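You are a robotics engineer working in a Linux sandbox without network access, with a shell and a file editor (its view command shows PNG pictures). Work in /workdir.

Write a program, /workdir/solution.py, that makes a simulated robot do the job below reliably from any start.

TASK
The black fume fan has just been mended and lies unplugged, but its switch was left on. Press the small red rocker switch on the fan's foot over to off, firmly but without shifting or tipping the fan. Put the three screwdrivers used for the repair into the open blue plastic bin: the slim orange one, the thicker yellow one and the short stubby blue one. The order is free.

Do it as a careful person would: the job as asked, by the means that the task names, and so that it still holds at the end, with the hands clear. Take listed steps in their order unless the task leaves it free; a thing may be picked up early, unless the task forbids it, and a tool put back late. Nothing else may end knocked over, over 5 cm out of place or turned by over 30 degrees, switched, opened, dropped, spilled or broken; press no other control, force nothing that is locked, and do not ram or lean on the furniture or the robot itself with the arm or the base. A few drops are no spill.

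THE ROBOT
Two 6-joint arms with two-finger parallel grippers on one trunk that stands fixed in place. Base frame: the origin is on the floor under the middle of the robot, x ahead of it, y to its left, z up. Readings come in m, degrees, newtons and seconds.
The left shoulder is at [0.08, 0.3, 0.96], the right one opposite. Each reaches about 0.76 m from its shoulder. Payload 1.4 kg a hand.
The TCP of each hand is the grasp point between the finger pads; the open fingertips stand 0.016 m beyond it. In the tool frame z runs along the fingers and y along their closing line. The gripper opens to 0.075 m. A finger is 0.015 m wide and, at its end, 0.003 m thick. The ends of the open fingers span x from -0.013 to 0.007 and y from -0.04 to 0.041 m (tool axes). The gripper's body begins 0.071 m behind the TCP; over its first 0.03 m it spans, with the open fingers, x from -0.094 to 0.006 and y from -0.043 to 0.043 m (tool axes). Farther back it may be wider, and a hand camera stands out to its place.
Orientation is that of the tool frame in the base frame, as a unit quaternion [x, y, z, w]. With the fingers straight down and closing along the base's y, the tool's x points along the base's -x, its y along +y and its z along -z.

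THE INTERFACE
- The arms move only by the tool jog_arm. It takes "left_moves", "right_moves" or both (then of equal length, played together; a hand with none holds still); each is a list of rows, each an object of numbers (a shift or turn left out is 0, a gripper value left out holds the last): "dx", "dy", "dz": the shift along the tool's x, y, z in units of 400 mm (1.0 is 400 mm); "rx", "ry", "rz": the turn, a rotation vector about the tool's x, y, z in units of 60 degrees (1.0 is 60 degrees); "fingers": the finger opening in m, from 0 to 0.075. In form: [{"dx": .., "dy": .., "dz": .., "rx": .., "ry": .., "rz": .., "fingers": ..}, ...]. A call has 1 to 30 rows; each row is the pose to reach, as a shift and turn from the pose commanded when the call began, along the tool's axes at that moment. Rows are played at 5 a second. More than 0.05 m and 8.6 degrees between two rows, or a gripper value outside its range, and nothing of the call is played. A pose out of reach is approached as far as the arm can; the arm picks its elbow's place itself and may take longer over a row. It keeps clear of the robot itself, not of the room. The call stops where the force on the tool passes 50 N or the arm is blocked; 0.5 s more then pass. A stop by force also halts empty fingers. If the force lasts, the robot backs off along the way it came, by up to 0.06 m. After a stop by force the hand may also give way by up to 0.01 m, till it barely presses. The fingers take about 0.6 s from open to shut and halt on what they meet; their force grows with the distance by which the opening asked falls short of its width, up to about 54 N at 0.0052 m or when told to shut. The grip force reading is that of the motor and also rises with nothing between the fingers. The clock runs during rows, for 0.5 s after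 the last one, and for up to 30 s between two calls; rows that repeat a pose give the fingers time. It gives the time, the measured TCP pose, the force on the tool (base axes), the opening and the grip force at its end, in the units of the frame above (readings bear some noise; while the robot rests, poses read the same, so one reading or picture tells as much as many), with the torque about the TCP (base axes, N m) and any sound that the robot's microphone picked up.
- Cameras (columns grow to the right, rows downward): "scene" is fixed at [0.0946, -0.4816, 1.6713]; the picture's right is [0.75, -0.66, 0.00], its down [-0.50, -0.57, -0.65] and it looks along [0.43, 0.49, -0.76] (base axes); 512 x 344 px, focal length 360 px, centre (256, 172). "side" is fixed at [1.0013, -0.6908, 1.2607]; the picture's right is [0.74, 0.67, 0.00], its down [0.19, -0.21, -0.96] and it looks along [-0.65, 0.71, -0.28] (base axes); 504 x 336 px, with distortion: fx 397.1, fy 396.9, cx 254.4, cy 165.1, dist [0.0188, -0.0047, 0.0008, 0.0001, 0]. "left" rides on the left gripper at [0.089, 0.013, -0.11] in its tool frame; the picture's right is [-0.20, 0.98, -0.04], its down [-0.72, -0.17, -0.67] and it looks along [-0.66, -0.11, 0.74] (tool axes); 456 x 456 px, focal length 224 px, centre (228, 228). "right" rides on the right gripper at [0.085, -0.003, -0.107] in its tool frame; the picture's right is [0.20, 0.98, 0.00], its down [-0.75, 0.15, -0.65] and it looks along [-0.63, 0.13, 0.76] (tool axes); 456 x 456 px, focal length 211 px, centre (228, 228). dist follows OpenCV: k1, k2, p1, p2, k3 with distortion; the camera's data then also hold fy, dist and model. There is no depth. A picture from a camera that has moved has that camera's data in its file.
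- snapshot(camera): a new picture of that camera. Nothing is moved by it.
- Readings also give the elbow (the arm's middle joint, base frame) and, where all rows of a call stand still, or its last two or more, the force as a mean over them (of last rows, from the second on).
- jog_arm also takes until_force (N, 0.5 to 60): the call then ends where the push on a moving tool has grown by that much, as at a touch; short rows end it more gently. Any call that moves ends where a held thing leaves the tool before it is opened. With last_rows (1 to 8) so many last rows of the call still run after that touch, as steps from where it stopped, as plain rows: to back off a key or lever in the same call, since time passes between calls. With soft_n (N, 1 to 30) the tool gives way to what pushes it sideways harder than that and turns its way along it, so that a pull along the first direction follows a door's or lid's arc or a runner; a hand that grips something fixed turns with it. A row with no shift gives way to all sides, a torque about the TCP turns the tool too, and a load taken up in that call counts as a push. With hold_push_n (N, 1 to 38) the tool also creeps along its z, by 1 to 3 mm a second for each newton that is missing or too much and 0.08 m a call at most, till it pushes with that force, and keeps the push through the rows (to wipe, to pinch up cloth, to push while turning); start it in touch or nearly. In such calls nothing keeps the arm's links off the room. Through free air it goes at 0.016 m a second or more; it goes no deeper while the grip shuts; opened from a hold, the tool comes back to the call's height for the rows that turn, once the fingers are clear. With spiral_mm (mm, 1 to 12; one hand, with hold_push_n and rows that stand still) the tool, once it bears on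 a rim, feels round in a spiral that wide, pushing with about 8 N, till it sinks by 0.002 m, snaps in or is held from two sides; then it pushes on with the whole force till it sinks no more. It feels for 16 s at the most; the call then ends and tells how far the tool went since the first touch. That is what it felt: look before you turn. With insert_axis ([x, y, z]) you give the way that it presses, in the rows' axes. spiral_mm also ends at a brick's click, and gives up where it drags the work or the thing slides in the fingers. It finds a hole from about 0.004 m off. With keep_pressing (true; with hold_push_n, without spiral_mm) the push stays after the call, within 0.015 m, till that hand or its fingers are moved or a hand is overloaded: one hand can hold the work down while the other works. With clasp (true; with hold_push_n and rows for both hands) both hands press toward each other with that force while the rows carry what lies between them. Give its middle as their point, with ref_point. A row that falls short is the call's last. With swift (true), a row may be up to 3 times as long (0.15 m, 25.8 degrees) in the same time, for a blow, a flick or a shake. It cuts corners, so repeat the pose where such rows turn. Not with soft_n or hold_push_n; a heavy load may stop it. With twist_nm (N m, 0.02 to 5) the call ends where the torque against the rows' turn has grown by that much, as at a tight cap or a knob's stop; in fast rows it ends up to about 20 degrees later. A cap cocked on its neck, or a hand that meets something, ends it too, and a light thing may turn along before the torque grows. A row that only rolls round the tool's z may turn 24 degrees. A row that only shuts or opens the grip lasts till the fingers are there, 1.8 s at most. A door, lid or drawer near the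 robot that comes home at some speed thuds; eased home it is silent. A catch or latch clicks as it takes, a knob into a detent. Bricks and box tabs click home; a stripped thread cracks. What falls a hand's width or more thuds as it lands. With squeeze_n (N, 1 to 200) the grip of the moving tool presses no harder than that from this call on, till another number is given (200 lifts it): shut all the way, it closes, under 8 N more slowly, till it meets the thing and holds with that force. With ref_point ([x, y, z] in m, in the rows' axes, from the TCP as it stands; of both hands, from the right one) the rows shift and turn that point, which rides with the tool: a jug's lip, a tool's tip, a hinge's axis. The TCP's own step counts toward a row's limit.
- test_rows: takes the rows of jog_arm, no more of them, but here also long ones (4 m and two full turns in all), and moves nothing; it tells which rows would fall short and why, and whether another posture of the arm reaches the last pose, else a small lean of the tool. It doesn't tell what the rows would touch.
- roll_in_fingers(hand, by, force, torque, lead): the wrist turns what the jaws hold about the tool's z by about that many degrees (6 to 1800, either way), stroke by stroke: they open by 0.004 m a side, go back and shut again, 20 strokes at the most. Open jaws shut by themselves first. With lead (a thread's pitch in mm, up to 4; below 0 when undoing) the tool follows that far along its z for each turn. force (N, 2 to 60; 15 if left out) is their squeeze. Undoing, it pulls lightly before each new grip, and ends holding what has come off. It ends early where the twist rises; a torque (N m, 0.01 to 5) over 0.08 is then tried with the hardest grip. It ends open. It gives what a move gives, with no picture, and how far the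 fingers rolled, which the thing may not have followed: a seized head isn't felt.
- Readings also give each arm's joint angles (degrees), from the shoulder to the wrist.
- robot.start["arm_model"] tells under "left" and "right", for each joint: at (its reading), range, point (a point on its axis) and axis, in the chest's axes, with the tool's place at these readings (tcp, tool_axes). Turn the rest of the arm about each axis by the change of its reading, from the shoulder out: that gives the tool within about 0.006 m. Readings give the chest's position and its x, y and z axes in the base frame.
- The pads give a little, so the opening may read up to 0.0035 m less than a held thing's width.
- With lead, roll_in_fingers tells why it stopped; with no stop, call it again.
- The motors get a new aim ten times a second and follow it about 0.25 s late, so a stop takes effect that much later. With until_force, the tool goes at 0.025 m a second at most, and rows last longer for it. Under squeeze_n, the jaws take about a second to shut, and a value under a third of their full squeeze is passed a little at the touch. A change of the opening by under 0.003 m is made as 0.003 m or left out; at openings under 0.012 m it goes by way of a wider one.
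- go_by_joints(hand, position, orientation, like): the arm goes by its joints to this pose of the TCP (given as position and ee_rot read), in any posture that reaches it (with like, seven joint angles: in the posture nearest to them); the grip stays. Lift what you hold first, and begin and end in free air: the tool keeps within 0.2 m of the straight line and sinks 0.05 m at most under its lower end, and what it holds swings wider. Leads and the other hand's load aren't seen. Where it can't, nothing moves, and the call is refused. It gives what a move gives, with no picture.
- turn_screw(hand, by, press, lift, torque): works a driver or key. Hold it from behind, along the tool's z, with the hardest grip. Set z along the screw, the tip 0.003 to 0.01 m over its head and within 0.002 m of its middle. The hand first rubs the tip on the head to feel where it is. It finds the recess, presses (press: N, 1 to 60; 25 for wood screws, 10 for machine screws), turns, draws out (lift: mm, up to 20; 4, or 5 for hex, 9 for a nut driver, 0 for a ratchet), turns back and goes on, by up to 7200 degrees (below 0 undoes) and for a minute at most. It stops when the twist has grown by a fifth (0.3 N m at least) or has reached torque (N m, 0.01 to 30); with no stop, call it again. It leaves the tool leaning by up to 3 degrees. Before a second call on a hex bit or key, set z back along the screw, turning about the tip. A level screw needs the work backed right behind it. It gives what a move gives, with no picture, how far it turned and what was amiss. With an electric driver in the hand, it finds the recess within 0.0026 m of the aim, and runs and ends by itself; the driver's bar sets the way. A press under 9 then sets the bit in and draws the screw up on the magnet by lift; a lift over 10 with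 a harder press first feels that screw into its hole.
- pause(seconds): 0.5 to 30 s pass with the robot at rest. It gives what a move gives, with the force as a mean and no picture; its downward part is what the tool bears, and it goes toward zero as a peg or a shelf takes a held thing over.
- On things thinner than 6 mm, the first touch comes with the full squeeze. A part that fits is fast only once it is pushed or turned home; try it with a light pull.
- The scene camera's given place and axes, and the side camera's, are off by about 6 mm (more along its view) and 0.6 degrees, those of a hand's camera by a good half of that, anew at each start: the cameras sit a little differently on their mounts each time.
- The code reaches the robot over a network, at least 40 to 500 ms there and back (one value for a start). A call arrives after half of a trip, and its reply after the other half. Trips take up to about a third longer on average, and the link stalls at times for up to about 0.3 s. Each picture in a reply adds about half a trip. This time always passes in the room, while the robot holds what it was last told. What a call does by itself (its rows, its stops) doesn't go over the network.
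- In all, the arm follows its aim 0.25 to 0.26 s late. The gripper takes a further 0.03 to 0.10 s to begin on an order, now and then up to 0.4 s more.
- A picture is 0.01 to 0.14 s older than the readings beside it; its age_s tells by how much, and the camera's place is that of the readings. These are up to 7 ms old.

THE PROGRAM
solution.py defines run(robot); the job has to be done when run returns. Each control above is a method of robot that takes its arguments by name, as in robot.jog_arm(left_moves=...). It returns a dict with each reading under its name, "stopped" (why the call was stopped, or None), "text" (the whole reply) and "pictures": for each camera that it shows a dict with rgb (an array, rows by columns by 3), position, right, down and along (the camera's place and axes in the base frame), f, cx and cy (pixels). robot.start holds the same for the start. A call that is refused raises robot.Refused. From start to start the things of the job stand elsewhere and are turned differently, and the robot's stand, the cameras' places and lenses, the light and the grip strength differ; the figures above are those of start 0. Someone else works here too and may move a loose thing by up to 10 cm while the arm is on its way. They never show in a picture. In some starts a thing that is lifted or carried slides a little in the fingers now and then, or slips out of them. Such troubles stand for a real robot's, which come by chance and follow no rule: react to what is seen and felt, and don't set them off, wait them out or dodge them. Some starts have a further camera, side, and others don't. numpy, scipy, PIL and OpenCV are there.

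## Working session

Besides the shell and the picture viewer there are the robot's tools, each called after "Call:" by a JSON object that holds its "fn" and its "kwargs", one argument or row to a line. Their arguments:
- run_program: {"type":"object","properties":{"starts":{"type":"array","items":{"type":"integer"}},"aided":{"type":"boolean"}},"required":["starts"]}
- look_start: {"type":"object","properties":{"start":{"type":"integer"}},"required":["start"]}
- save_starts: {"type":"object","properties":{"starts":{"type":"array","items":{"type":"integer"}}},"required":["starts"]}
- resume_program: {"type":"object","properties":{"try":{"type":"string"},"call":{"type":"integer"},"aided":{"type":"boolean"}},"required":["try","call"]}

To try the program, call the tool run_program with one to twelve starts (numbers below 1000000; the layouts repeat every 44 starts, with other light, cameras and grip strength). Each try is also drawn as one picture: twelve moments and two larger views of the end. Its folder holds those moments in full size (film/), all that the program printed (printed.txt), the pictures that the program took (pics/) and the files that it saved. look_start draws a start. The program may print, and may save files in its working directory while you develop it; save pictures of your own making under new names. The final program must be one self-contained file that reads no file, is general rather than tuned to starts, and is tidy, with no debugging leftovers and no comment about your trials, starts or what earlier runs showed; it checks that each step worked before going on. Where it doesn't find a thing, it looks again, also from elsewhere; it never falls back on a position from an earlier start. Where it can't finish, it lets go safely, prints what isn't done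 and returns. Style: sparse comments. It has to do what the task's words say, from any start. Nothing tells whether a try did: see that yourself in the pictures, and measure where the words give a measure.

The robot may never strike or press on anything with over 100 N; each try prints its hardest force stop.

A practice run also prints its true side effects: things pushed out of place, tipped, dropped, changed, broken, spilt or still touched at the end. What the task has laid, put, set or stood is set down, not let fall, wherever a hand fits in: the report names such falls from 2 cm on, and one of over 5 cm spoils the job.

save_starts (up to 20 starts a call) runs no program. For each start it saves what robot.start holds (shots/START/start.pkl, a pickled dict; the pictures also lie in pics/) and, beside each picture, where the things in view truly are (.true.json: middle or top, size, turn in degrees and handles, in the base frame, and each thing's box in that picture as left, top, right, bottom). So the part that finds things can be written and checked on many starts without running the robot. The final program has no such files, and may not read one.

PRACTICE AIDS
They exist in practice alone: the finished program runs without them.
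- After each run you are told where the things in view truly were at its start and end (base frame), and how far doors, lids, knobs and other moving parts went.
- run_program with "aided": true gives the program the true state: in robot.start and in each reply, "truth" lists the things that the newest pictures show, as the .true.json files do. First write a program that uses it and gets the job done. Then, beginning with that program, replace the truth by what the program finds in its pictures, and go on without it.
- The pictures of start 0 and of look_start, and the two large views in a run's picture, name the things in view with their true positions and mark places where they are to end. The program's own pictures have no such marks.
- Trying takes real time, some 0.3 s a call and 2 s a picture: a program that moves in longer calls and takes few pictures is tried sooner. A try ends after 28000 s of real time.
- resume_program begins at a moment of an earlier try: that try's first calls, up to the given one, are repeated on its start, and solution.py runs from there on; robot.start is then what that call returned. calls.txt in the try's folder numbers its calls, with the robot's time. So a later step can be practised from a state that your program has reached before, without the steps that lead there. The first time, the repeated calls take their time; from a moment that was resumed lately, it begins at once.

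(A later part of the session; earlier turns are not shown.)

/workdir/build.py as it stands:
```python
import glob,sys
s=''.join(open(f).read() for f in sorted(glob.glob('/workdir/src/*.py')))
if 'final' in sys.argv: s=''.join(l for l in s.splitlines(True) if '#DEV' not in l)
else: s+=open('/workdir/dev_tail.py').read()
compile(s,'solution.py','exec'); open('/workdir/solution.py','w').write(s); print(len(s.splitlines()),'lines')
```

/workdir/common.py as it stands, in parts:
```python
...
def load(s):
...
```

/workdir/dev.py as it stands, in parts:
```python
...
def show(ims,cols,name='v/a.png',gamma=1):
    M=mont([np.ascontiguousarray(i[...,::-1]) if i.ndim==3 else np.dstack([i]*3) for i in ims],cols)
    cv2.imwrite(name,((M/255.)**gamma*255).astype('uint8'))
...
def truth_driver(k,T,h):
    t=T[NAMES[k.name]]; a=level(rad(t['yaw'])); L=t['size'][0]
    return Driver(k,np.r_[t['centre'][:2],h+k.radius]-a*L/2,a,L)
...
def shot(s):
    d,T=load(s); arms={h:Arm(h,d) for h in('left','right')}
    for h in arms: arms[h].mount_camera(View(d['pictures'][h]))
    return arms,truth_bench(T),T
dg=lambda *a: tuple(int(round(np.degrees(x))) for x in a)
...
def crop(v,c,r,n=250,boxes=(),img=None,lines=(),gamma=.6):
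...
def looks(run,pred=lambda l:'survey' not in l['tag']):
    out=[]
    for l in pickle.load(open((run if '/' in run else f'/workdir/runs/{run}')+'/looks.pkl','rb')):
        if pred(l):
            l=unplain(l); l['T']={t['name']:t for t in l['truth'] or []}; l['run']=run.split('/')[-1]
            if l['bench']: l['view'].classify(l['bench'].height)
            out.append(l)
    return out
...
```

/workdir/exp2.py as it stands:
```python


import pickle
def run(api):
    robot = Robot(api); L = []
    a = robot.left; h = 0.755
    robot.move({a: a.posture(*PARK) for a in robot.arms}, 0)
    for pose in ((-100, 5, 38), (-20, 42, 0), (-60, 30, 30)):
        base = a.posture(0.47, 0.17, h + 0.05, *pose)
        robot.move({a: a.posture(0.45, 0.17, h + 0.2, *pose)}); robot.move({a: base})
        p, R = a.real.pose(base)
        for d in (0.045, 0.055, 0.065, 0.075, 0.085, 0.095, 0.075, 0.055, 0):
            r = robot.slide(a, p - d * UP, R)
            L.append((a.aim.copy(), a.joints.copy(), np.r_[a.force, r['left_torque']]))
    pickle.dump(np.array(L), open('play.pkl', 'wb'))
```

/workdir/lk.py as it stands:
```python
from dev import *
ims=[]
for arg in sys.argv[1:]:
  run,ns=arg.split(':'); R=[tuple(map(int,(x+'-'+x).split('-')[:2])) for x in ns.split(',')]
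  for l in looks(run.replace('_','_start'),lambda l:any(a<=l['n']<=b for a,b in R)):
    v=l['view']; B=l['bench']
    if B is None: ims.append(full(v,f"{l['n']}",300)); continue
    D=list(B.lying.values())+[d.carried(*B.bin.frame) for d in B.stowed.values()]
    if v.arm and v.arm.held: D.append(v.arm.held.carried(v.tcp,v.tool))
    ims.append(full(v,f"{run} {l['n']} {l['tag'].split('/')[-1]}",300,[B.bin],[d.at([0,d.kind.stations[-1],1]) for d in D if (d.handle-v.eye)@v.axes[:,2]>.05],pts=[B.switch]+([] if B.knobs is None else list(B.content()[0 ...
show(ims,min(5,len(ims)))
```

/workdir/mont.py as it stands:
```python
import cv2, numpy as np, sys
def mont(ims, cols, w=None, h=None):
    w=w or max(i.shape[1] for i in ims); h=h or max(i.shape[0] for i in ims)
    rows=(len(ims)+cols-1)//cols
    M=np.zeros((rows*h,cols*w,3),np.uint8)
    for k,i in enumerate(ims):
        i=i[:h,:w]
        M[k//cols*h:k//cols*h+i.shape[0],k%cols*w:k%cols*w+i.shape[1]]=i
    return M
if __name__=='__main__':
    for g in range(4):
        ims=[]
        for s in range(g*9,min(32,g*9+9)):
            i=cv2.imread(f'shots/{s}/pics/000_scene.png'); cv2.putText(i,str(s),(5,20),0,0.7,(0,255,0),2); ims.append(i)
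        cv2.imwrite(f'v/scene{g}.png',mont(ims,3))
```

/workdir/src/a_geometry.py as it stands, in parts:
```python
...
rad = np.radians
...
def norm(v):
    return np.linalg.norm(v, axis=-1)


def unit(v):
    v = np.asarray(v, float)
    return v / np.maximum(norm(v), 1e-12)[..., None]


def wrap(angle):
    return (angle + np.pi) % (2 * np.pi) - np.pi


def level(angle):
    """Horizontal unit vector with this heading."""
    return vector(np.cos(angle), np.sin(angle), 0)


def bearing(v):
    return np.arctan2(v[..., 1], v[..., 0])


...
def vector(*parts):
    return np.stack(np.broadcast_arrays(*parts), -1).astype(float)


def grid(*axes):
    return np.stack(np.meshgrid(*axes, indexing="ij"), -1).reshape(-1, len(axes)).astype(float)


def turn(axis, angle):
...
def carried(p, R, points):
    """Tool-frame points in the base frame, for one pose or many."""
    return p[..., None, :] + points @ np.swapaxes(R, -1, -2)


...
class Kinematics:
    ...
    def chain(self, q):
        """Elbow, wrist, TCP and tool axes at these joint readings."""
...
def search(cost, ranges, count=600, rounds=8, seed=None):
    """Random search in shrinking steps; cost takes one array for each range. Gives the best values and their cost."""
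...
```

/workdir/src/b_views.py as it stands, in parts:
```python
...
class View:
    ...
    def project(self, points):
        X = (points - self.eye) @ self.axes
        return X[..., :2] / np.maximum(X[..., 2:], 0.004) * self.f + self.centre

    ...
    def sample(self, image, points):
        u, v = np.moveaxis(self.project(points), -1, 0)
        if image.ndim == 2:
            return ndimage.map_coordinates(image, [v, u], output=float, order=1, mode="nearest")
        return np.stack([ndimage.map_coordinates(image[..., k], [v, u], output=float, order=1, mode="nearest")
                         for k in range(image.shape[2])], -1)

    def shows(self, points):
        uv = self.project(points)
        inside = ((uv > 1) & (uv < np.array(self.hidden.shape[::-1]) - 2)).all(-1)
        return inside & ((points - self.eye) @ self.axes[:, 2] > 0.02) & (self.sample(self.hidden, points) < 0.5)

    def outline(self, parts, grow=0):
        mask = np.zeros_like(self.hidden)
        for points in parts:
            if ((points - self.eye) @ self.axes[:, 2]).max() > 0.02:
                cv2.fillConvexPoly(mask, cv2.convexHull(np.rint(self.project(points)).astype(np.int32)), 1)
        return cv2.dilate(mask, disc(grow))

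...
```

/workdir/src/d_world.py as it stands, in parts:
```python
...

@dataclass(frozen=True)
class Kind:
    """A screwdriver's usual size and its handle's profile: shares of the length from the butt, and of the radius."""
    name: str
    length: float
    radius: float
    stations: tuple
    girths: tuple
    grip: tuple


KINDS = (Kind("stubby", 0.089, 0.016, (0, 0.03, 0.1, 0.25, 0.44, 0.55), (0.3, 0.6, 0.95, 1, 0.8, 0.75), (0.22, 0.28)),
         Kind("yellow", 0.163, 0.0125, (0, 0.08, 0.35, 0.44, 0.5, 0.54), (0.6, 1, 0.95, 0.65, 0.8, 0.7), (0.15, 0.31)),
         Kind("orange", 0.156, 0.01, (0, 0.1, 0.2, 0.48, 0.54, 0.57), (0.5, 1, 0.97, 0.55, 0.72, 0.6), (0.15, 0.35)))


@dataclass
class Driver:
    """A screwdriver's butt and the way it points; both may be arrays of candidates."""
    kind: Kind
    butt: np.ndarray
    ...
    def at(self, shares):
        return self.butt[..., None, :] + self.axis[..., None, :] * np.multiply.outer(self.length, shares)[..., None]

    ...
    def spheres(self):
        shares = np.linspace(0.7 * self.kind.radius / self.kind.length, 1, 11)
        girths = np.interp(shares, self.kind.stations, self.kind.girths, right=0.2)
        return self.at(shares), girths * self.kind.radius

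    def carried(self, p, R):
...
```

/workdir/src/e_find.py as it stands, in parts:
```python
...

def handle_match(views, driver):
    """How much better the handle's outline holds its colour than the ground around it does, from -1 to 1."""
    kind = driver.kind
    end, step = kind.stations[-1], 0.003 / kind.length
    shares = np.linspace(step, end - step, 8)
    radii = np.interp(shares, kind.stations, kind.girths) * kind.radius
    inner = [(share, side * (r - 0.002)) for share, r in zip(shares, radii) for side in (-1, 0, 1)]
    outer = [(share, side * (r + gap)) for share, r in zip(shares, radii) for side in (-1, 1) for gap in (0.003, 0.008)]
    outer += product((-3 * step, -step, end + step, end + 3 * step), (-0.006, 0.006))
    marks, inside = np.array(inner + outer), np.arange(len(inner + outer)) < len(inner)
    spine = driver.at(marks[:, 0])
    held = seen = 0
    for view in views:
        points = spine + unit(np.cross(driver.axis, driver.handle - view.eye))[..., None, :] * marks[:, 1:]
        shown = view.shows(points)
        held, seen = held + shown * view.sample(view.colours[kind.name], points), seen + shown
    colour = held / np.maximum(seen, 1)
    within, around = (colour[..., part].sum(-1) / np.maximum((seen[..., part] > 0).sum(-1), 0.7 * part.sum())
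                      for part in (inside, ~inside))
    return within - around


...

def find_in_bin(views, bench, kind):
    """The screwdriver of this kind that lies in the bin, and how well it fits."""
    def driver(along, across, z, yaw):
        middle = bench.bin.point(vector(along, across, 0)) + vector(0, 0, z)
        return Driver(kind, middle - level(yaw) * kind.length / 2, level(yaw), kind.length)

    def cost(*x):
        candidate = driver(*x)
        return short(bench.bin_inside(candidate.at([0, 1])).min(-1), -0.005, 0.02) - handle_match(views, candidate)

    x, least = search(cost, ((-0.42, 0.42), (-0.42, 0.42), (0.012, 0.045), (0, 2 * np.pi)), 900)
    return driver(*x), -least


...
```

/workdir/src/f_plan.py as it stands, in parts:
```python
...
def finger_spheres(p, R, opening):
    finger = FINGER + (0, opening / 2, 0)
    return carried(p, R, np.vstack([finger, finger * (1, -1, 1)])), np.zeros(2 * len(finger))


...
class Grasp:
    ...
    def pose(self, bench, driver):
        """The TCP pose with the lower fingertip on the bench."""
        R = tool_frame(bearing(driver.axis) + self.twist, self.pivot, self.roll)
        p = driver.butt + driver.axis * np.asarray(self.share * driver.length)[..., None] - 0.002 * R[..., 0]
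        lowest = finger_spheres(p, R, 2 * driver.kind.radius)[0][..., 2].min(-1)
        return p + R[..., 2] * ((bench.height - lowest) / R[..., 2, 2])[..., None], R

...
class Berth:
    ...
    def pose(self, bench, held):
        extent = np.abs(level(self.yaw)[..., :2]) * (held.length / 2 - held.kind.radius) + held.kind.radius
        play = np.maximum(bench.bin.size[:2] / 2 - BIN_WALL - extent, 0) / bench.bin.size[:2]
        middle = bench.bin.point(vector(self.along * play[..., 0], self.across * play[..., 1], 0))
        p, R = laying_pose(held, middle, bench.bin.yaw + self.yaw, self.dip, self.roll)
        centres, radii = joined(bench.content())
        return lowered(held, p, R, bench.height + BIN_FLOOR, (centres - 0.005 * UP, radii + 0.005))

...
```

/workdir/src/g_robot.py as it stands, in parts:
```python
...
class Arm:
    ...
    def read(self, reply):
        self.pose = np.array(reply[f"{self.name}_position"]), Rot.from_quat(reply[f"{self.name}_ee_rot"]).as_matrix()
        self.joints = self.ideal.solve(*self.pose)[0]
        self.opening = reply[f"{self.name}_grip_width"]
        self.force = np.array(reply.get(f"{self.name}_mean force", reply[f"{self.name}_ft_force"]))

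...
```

```bash
cd /workdir && export OMP_NUM_THREADS=1 && cat > t15.py <<'E'
from dev import *
np.set_printoptions(precision=2)
arms,W,T=shot(11); L=pickle.load(open('runs/015_start11/play.pkl','rb')); a=arms['left']
def jac(k,q):
    p,R=k.pose(q); P,Rs=k.pose(q+1e-5*np.eye(6)); return np.c_[P-p,Rot.from_matrix(Rs@R.T).as_rotvec()].T/1e-5
tau=np.array([jac(a.ideal,l[1]).T@l[2] for l in L]); e=L[:,0]-L[:,1]
for l,t,d in list(zip(L,tau,e))[:18]: print((a.ideal.pose(l[1])[0]*1e3).round(1),l[2][:3],np.degrees(d),t)
for j in range(6):
    c=np.polyfit(e[:,j],tau[:,j],1); print(a.name,j,c,round(np.std(tau[:,j]-np.polyval(c,e[:,j])),3),round(np.std(tau[:,j]),3))
E
python t15.py
```

```text
Traceback (most recent call last):
  File "/workdir/t15.py", line 3, in <module>
    arms,W,T=shot(11); L=pickle.load(open('runs/015_start11/play.pkl','rb')); a=arms['left']
                                     ~~~~^^^^^^^^^^^^^^^^^^^^^^^^^^^^^^^^^^
FileNotFoundError: [Errno 2] No such file or directory: 'runs/015_start11/play.pkl'
```

```bash
cd /workdir && sed -i 's/(0.045, 0.055, 0.065, 0.075, 0.085, 0.095, 0.075, 0.055, 0)/(0.03, 0.038, 0.046, 0.054, 0.062, 0.046, 0)/; s/^    pickle.dump/            pickle.dump/' exp2.py && python build.py final && cat exp2.py >> solution.py
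```

```text
1465 lines
```

Call:
{"fn": "run_program", "kwargs": {
  "starts": [11],
  "aided": true
}}

```text
start 11: the program ran to its end; ended at 51 s after 28 calls; force stops 0; side effects: none; picture: runs/016_start11/film.png
truly, at the start (base frame, m): fume fan switch middle [0.573, 0.146, 0.783], turned to 12.0 degrees (shut -12.0, open 12.0); fume fan middle [0.607, 0.191, 0.831], turned -88.0 degrees; flat screwdriver middle [0.787, 0.003, 0.763], turned 10.0 degrees; knob bin middle [0.58, -0.38, 0.811], turned -3.0 degrees; stubby screwdriver middle [0.512, 0.052, 0.771], turned 33.0 degrees; cross-head screwdriver middle [0.634, -0.096, 0.767], turned 2.0 degrees; barrel knob middle [0.547, -0.368, 0.766], turned -81.0 degrees; skirted knob middle [0.544, -0.403, 0.766], turned 138.0 degrees; dome knob middle [0.579, -0.362, 0.769], turned -34.0 degrees; dome knob middle [0.539, -0.44, 0.769], turned -3.0 degrees; barrel knob middle [0.58, -0.402, 0.766], turned -175.0 degrees; fan rotor middle [0.607, 0.191, 0.838], turned to 0.0 degrees (shut 0.0, open 360.0); fume fan plug middle [0.622, 0.315, 0.777], turned -89.0 degrees; dome knob middle [0.612, -0.412, 0.769], turned -128.0 degrees; fume fan cord middle [0.653, 0.247, 0.799]; black test lead middle [0.75, -0.154, 0.784]
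truly, at the end (base frame, m): fume fan middle [0.607, 0.191, 0.831], turned -88.0 degrees; flat screwdriver middle [0.787, 0.003, 0.763], turned 10.0 degrees; knob bin middle [0.58, -0.38, 0.811], turned -3.0 degrees; stubby screwdriver middle [0.512, 0.052, 0.771], turned 33.0 degrees; cross-head screwdriver middle [0.634, -0.096, 0.767], turned 2.0 degrees; fan rotor middle [0.607, 0.191, 0.838], turned to 0.0 degrees (shut 0.0, open 360.0); fume fan cord middle [0.653, 0.247, 0.799]; fume fan plug middle [0.622, 0.315, 0.777], turned -89.0 degrees; roll of copper tape middle [0.745, 0.114, 0.778], turned -76.0 degrees; black test probe middle [0.841, 0.065, 0.761], turned 36.0 degrees; spare pickup middle [0.821, 0.333, 0.764], turned -28.0 degrees; preamp battery middle [0.882, 0.189, 0.765], turned -176.0 degrees; barrel knob middle [0.547, -0.368, 0.766], turned -81.0 degrees; skirted knob middle [0.544, -0.403, 0.766], turned 138.0 degrees; dome knob middle [0.539, -0.44, 0.769], turned -3.0 degrees; neck screw middle [0.823, 0.403, 0.76], turned 2.0 degrees
truly, parts that move: fume fan switch turns from -12 (shut) to 12 (open) degrees: 12 at the start, 12 to 12 on the way, 12 at the end; fan rotor turns from 0 (shut) to 360 (open) degrees: 0 at the start, 0 to 0 on the way, 0 at the end
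```

```bash
cd /workdir && export OMP_NUM_THREADS=1 && sed -i 's/015_/016_/; s/\[:18\]//' t15.py && python t15.py
```

```text
[471.  168.3 778.5] [-0.32 -0.55  2.43] [ 0.27  0.46  0.12 -0.19  0.33  0.24] [-0.22 -0.88 -0.53 -0.23 -0.04  0.03]
[470.9 168.5 770. ] [-1.14 -0.06  3.04] [ 0.26  0.39  0.16 -0.28  0.35  0.16] [-0.1  -0.99 -0.32 -0.17 -0.12 -0.01]
[471.  168.5 768.4] [-5.01  0.19  8.7 ] [ 0.3   1.7  -0.15 -0.94  0.47  0.12] [-0.59 -2.71 -0.42 -0.39 -0.2   0.06]
[471.3 167.8 767.2] [-10.67   1.06  15.82] [ 0.77  2.91 -0.14 -2.04  1.53  0.21] [-0.98 -4.51  0.04 -0.31 -0.54  0.09]
[471.  167.8 766.4] [-16.96   1.07  22.09] [ 1.23  4.17 -0.94 -1.72  2.72  0.24] [-1.8  -5.97  0.76 -0.23 -0.63  0.04]
[470.8 168.  767.8] [-6.51 -1.58  6.02] [ 1.11  1.05 -0.68  1.03  2.42  0.15] [-1.34 -1.39  0.63  0.17 -0.   -0.09]
[465.8 170.7 798.9] [-1.21  0.28 -2.7 ] [ 0.38 -0.7  -0.76  0.91  0.6   0.  ] [-0.02  1.21  1.18  0.53  0.08 -0.12]
[472.  169.7 779. ] [-0.34 -0.8   2.47] [ 0.03  0.5   0.4  -0.68  0.18 -0.03] [-0.3  -0.94 -0.59 -0.24  0.08 -0.07]
[471.6 169.4 772.3] [-0.65  0.18  3.43] [ 0.11  0.82  0.17 -0.63  0.24  0.  ] [-0.02 -1.19 -0.57 -0.21  0.07 -0.04]
[471.5 169.8 771.7] [-5.99  1.24 10.9 ] [ 0.06  2.33  0.07 -1.92  0.26  0.07] [-0.24 -3.38 -0.51 -0.19  0.14 -0.08]
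[471.7 169.7 770.8] [-10.69   2.95  19.45] [ 0.07  3.74  0.13 -3.39  0.27  0.08] [-0.17 -5.82 -0.64 -0.14  0.13 -0.06]
[471.6 169.8 770.5] [-15.34   4.7   26.73] [ 0.06  5.34 -0.05 -4.71  0.28  0.07] [-0.04 -7.77 -0.47  0.02  0.09 -0.05]
[471.9 169.7 771.5] [-6.58  1.91 12.75] [ 0.06  2.24  0.07 -1.72  0.28  0.07] [ 0.04 -3.76 -0.46 -0.04 -0.04 -0.08]
[466.7 171.  797. ] [-0.69  0.13 -3.09] [ 0.09 -1.   -0.47  0.71  0.24  0.05] [ 0.    1.32  1.13  0.49 -0.06  0.  ]
[471.6 168.1 778.5] [0.29 0.   2.92] [ 0.27  0.38  0.37 -0.42  0.37  0.4 ] [ 0.08 -1.16 -0.83 -0.37 -0.14  0.06]
[471.8 168.  771.2] [ 0.25 -0.19  2.52] [ 0.24  0.52  0.27 -0.35  0.28  0.24] [ 0.   -1.02 -0.73 -0.33 -0.1   0.04]
[471.9 168.4 770. ] [-4.83  0.68  9.81] [ 0.15  1.94 -0.08 -1.04  0.16  0.21] [-0.34 -2.98 -0.54 -0.27 -0.15  0.01]
[472.2 168.2 769.3] [-11.9    1.78  18.56] [ 0.44  3.35  0.   -2.54  0.9   0.22] [-0.84 -5.34 -0.11 -0.2  -0.36  0.05]
[471.9 168.1 768.3] [-17.05   1.65  25.36] [ 0.94  4.68 -0.5  -2.92  2.15  0.25] [-1.52 -7.16  0.1  -0.21 -0.51  0.06]
[472.  168.  769.7] [-6.98 -1.15  9.1 ] [ 0.78  1.6  -0.38  0.11  1.75  0.36] [-1.27 -2.46  0.16  0.04  0.02 -0.07]
[467.1 171.3 799. ] [-0.32 -0.11 -3.14] [ 0.09 -0.74 -0.38  0.47  0.31  0.22] [-0.05  1.29  0.99  0.44  0.1  -0.11]
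left 0 [-83.36   0.07] 0.218 0.57
left 1 [-84.7   -0.14] 0.225 2.618
left 2 [-86.06  -0.28] 0.306 0.631
left 3 [ 4.53 -0.  ] 0.244 0.27
left 4 [-10.03   0.03] 0.174 0.223
left 5 [16.17 -0.06] 0.055 0.063
```

```bash
cd /workdir && export OMP_NUM_THREADS=1 && cat >> t15.py <<'E'
print(a.ideal.upper,a.ideal.fore,a.ideal.neck,a.ideal.tool,a.ideal.base)
for l in L[7:14]: print('q',np.degrees(l[1]),np.degrees(l[1][1:4].sum()).round(2),l[2][3:])
print([ (round(float(norm((x-a.ideal.base)[:2])),3),round(float(x[2]),3)) for x in a.ideal.chain(L[11,1])[:3]])
E
python t15.py | tail -9
```

```text
0.2639471348584789 0.25228335260179185 0.07392635499619922 [0.04 0.   0.17] [0.06 0.3  0.96]
q [-17.11  30.09 126.9  -19.17   1.77   2.2 ] 137.82 [0.05 0.05 0.07]
q [-17.18  31.32 127.27 -20.92   1.72   2.17] 137.67 [-0.04  0.11 -0.01]
q [-17.13  31.4  127.45 -21.3    1.69   2.1 ] 137.56 [-0.04 -0.03  0.03]
q [-17.14  31.6  127.41 -21.46   1.69   2.1 ] 137.56 [0.01 0.09 0.01]
q [-17.14  31.64 127.55 -21.74   1.68   2.11] 137.45 [0.05 0.18 0.02]
q [-17.14  31.49 127.45 -21.49   1.68   2.1 ] 137.45 [0.1  0.18 0.11]
q [-17.16  26.1  126.71 -14.01   1.72   2.12] 138.8 [ 0.04 -0.06  0.04]
[(0.158, 1.185), (0.302, 0.977), (0.432, 0.771)]
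```

```bash
cd /workdir && export OMP_NUM_THREADS=1 && cat > t16.py <<'E'
from dev import *
ims=[]
for run,n in (('011_start1',22),('011_start1',25),('011_start10',25),('011_start16',25)):
    l,=looks(run,lambda l:l['n']==n); v=l['view']; B=l['bench']
    H=l['T']['knob bin']['size'][2]
    xs,ys=np.arange(-.125,.125,.00035),np.arange(-.09,.09,.00035)
    P=carried(*B.bin.frame,grid(xs,ys,[B.bin.size[2]])).reshape(len(xs),len(ys),3).transpose(1,0,2)
    im=np.ascontiguousarray(((v.sample(v.rgb,P)/255)**.6*255).astype('uint8'))
    pr=lambda x,y:(int((x+.125)/.00035),int((y+.09)/.00035)); h=B.bin.size/2
    cv2.rectangle(im,pr(-h[0],-h[1]),pr(h[0],h[1]),(0,255,0)); cv2.rectangle(im,pr(.01-h[0],.01-h[1]),pr(h[0]-.01,h[1]-.01),(255,255,0))
    ims.append(im); print(B.bin.size*1e3,B.height,l['T']['knob bin']['size'],l['T']['knob bin']['foot_top_z'])
show(ims,2)
E
python t16.py
```

```text
[209.5 137.7 128.7] 0.8549999999999719 [0.14, 0.213, 0.125] [0.855, 0.98]
[209.5 137.7 128.7] 0.8549999999999719 [0.14, 0.213, 0.125] [0.855, 0.98]
[195.1 125.5 116.1] 0.826499999999975 [0.137, 0.202, 0.113] [0.83, 0.943]
[209.6 142.  122.6] 0.8404999999999735 [0.146, 0.22, 0.12] [0.846, 0.966]
```

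View /workdir/v/a.png

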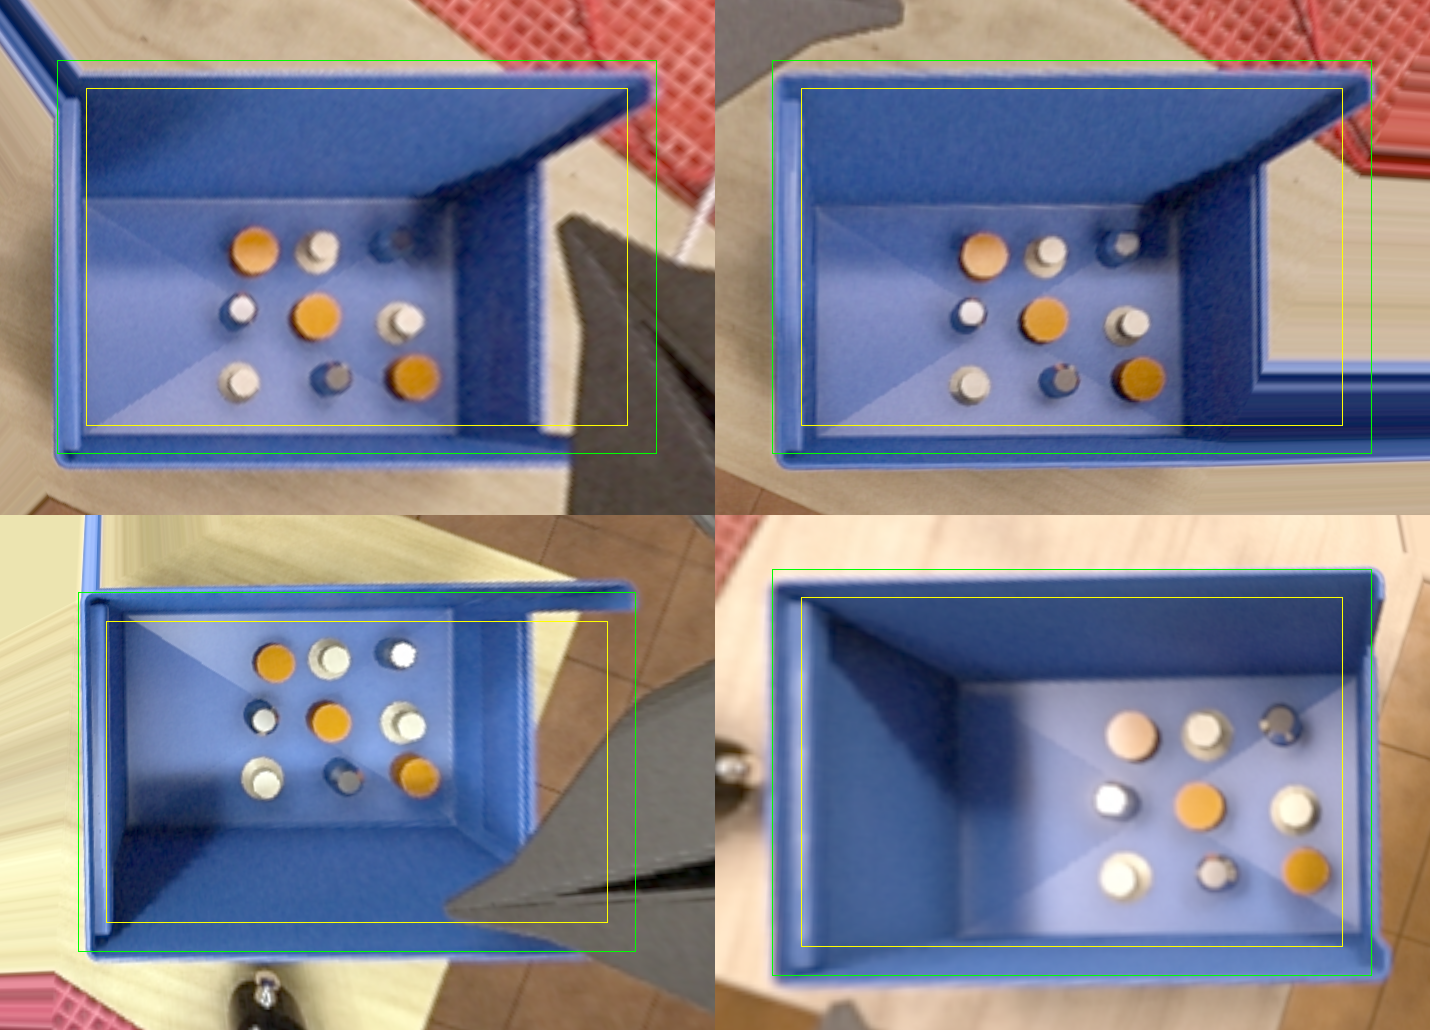

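```bash
cd /workdir && export OMP_NUM_THREADS=1 && cp -r src src_v1 && python - <<'E'
import re
s=open('src/e_find.py').read()
a=s.index('def handle_match'); b=s.index('def find_in_bin')
s=s[:a]+'''# Test marks round a handle's chain of spheres: the sphere, the angle from the shaft's way, the gap to the outline.
MARKS = np.vstack([grid(range(7), rad([-90, 90]), (-0.006, -0.002, 0.002, 0.006)),
                   grid([0], rad([140, 180, 220]), (-0.002, 0.002, 0.006)),
                   grid([6], rad([-35, 35]), (-0.002, 0.002, 0.006))])


def handle_match(views, driver):
    """How much better the handle's outline holds its colour than the ground around it does, from -1 to 1."""
    centres, radii = driver.spheres()
    own, angle, gap = MARKS[:, 0].astype(int), MARKS[:, 1:2], MARKS[:, 2]
    held = seen = wanted = 0
    for view in views:
        sight = centres[..., :7, :] - view.eye
        rays, scale = unit(sight), 1 / norm(sight)
        side = unit(np.cross(rays, driver.axis[..., None, :]))
        outward = np.cos(angle) * np.cross(side, rays)[..., own, :] + np.sin(angle) * side[..., own, :]
        marks = unit(rays[..., own, :] + outward * ((radii[own] + gap) * scale[..., own])[..., None])
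        apart = np.sqrt(np.abs(2 - 2 * marks @ np.swapaxes(rays, -1, -2))) / scale[..., None, :] - radii[:7]
        useful = (gap < 0) | (apart.min(-1) > 0.5 * gap)
        shown = useful & view.shows(view.eye + marks)
        held = held + shown * view.sample(view.colours[driver.kind.name], view.eye + marks)
        seen, wanted = seen + shown, wanted | useful
    colour = held / np.maximum(seen, 1)
    within, around = (colour[..., part].sum(-1) / np.maximum((seen[..., part] > 0).sum(-1), 0.7 * wanted[..., part].sum(-1))
                      for part in (gap < 0, gap > 0))
    return within - around


def shaft_match(view, driver):
    """How clearly a thin line runs along the shaft, from 0 to 1."""
    side = unit(np.cross(driver.axis, driver.handle - view.eye))[..., None, :]
    lanes = np.array([driver.at(np.linspace(0.62, 0.96, 10)) + offset * side for offset in (-0.006, -0.001, 0.001, 0.006)])
    left, *middle, right = view.sample(view.log, lanes)
    ridge = np.minimum(norm(middle - left), norm(middle - right)) - 0.5 * norm(left - right)
    shown = view.shows(lanes).all(0)
    return np.where(shown, np.tanh(np.maximum(ridge, 0) / 0.3).mean(0), 0.3).mean(-1)


def fit_driver(views, kind, handle, shift, yaws, lift=0):
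    """The screwdriver that best fits the views near this place of its handle, and how well its handle does."""
    def driver(dx, dy, dz, yaw, scale):
        length = kind.length * scale
        return Driver(kind, handle + vector(dx, dy, dz) - level(yaw) * np.asarray(length / 4)[..., None], level(yaw), length)

    def cost(*x):
        shaft = np.mean([shaft_match(view, driver(*x)) for view in views], 0)
        return 2 * (x[4] - 1) ** 2 + (x[2] / 0.03) ** 2 - handle_match(views, driver(*x)) - 0.3 * shaft

    best = driver(*search(cost, [(-shift, shift)] * 2 + [(-lift, lift), yaws, (0.9, 1.1)], 150, 10)[0])
    return best, handle_match(views, best)


def fit_held(view, held):
    """Where a screwdriver sits in the fingers by the hand's own picture, and how well that fits."""
    def driver(slide, depth, pivot):
        return Driver(held.kind, held.butt + held.axis * np.asarray(slide)[..., None], held.axis,
                      held.length).carried(vector(0, 0, depth), turn(1, pivot))

    def cost(slide, depth, pivot):
        change = np.abs(slide) / 0.01 + np.abs(depth) / 0.003 + np.abs(pivot) / 0.1
        return 0.01 * change - handle_match([view], driver(slide, depth, pivot).carried(view.tcp, view.tool))

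    x, least = search(cost, ((-0.035, 0.035), (-0.005, 0.008), rad([-35, 35])), 200)
    fit_held.dbg = x  #DEV
    return driver(*x), -least


'''+s[b:]
open('src/e_find.py','w').write(s)
s=open('src/d_world.py').read()
a=s.index('@dataclass(frozen=True)'); b=s.index('@dataclass\nclass Driver')
s=s[:a]+'''@dataclass(frozen=True)
class Kind:
    """A screwdriver's usual length, the radii along its handle, and shares of the length from the butt."""
    name: str
    length: float
    radii: tuple
    collar: float
    grip: tuple

    @property
    def radius(self):
        return max(self.radii)


KINDS = (Kind("stubby", 0.089, (0.0145, 0.016, 0.0165, 0.016, 0.015, 0.0135, 0.012), 0.55, (0.22, 0.28)),
         Kind("yellow", 0.163, (0.012, 0.013, 0.013, 0.0125, 0.012, 0.009, 0.0095), 0.54, (0.15, 0.31)),
         Kind("orange", 0.156, (0.009, 0.01, 0.0095, 0.0085, 0.0075, 0.006, 0.007), 0.57, (0.15, 0.33)))


'''+s[b:]
s=s.replace('''        shares = np.linspace(0.7 * self.kind.radius / self.kind.length, 1, 11)
        girths = np.interp(shares, self.kind.stations, self.kind.girths, right=0.2)
        return self.at(shares), girths * self.kind.radius
''','''        """Seven spheres for the handle and five for the shaft."""
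        kind = self.kind
        handle = np.linspace(kind.radii[0] / kind.length, kind.collar - kind.radii[-1] / kind.length, 7)
        return self.at(np.r_[handle, np.linspace(0.64, 1, 5)]), np.array(kind.radii + (0.003,) * 5)
''')
open('src/d_world.py','w').write(s)
s=open('dev.py').read()
s+='''
def dcrop(v,D,txt='',n=200,r=.07,img=None):
    d=D[0]; c=d.at([.35])[0]; im=crop(v,c,r*d.length/.13,n,img=img); r=r*d.length/.13
    uv=v.project(c); k=n/2/(r*v.f/max((c-v.eye)@v.axes[:,2],.05)); sg=-1 if v.arm else 1
    pr=lambda P:((v.project(P)-uv)*sg*k+n/2).clip(-3000,3000).round().astype(np.int32)
    S=unit(np.random.default_rng(0).normal(size=(300,3)))
    for d,col in zip(D,[(0,255,0),(0,255,255)]):
        m=np.zeros((n,n),np.uint8)
        for cc,rr in list(zip(*d.spheres()))[:7]: cv2.fillConvexPoly(m,cv2.convexHull(pr(cc+rr*S)),1)
        cv2.drawContours(im,cv2.findContours(m,cv2.RETR_EXTERNAL,cv2.CHAIN_APPROX_NONE)[0],-1,col); cv2.circle(im,pr(d.at([1])[0]).tolist(),3,col)
    cv2.putText(im,txt,(2,12),0,.42,(255,255,255)); return im
def setz(d,z): return vector(*d.handle[:2],z)
'''
open('dev.py','w').write(s)
E
sed -i 's/d.kind.stations\[-1\]/d.kind.collar/' lk.py
cat > t17.py <<'E'
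from dev import *
ims=[]
for run in sys.argv[1:]:
    L=looks(run.replace('_','_start'),lambda l:l['tag'].endswith('pick'))
    cnt={}
    for a,b in zip(L,L[1:]):
        va,vb=a['view'],b['view']; B=b['bench']
        if b['n']-a['n']>10 or vb.tcp[2]>va.tcp[2]-.03: continue
        k,d=min(B.lying.items(),key=lambda e:norm(e[1].handle-vb.tcp)); cnt[k]=cnt.get(k,0)+1
        if cnt[k]>2: continue
        h=finger_spheres(vb.tcp,vb.tool,vb.opening)[0][:,2].min()
        t=truth_driver(k,{**b['T'],**a['T']},h); t0=time.time()
        f1,m1=fit_driver([va],k,setz(d,B.height+.95*k.radius),.025,bearing(d.axis)+rad([-30,30]))
        f2,m2=fit_driver([va,vb],k,setz(f1,h+.002+.95*k.radius),.025,bearing(f1.axis)+rad([-15,15]),.008)
        e=lambda f:f"{((f.handle-t.handle)@turn(2,bearing(t.axis)))[:2]*1e3} {dg(wrap(bearing(f.axis)-bearing(t.axis)))[0]}"
        print(run,a['n'],k.name,'old',e(d),'| one',e(f1),round(m1,2),'| two',e(f2),round(m2,2),'dz',round((f2.handle[2]-h-k.radius)*1e3,1),'L',round((f2.length-t.length)*1e3),round(time.time()-t0,1))
        ims+=[dcrop(va,[f1],f"{run} {a['n']}",185),dcrop(vb,[f2],'',185)]
show(ims,8)
E
python t17.py 011_9 011_11 011_14 011_16 011_1
```

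```text
011_9 29 stubby old [ 1.6 -5.2] 6 | one [ 9.1 -3. ] -8 0.73 | two [ 19.  -13.9] -3 0.29 dz 2.0 L 3 0.2
011_9 55 stubby old [-15.5  -9.2] 20 | one [7.8 2.2] 2 0.59 | two [-1.1 -7. ] 8 0.81 dz -2.2 L 3 0.2
011_11 28 stubby old [-6.3  5.1] 6 | one [-3.1  5.3] -1 0.73 | two [-9.  4.] -2 0.82 dz -1.4 L -5 0.2
011_11 53 yellow old [-14.6  -4.2] -1 | one [-15.6  -5.2] -2 0.96 | two [-15.9  -3.2] -3 0.88 dz 1.3 L -9 0.2
011_11 77 orange old [-15.   -3.6] -2 | one [-10.2  -3.1] -1 0.96 | two [-22.8  -3.3] -1 0.87 dz -0.8 L -24 0.2
011_11 100 orange old [-43.6  -7.9] -3 | one [-42.7  -9.2] -3 0.94 | two [-31.2  -5.4] -3 0.82 dz 0.1 L -22 0.2
011_14 28 stubby old [-1.9 -1.3] 0 | one [-4.  -1.6] -3 0.9 | two [-6.9 -3.6] -3 0.91 dz -1.1 L -5 0.2
011_14 53 yellow old [-5.7 -2.9] -1 | one [-5.4 -3.1] 0 0.91 | two [-5.4 -3.6] 1 0.83 dz -1.2 L -7 0.2
011_14 79 yellow old [-5.9 -2. ] -2 | one [ 0.5 -1.4] -1 0.92 | two [ 0.1 -1.7] 0 0.91 dz -1.8 L -14 0.2
011_14 108 orange old [ 3.5 -6.1] 1 | one [ 8.2 -3.9] -4 0.76 | two [1.  0.1] -5 0.63 dz -3.4 L -16 0.2
011_14 141 orange old [-6.8 -3.9] -1 | one [ 8.  -4.7] -2 0.98 | two [-8.7  0. ] -3 0.87 dz -2.7 L 3 0.2
011_16 29 stubby old [-2.   1.8] 0 | one [0.  1.2] -2 0.74 | two [ 4.7 -0.8] 1 0.71 dz 1.3 L 1 0.2
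011_16 55 stubby old [6.9 5. ] 2 | one [-5.1  4.9] 7 0.77 | two [0.9 5.8] 5 0.73 dz -1.7 L -2 0.2
011_16 97 yellow old [-9.7  0.5] 0 | one [-13.1   0.6] 1 0.92 | two [-9.9 -1. ] 2 0.85 dz -0.4 L 0 0.2
011_16 124 yellow old [-11.4  -4.7] 1 | one [-4.9 -4.9] -1 0.97 | two [-7.3 -5. ] 0 0.98 dz 1.2 L 10 0.2
011_16 152 orange old [4.2 2.7] -1 | one [4.  2.9] 0 0.87 | two [-7.1  3.2] 0 0.67 dz -6.3 L 4 0.2
011_16 179 orange old [-0.3  7.4] 1 | one [0.1 7. ] 1 0.88 | two [-1.6  7.6] 0 0.89 dz 0.8 L -5 0.2
011_1 29 stubby old [-8.7  8.3] 0 | one [-9.1  8.6] 1 0.76 | two [-9.4  6.4] 1 0.79 dz 0.4 L 3 0.2
011_1 51 stubby old [ 3.3 -6.3] 2 | one [-7.7 -7.1] -6 0.72 | two [-8.1 -7.9] -6 0.75 dz -0.0 L -8 0.2
```

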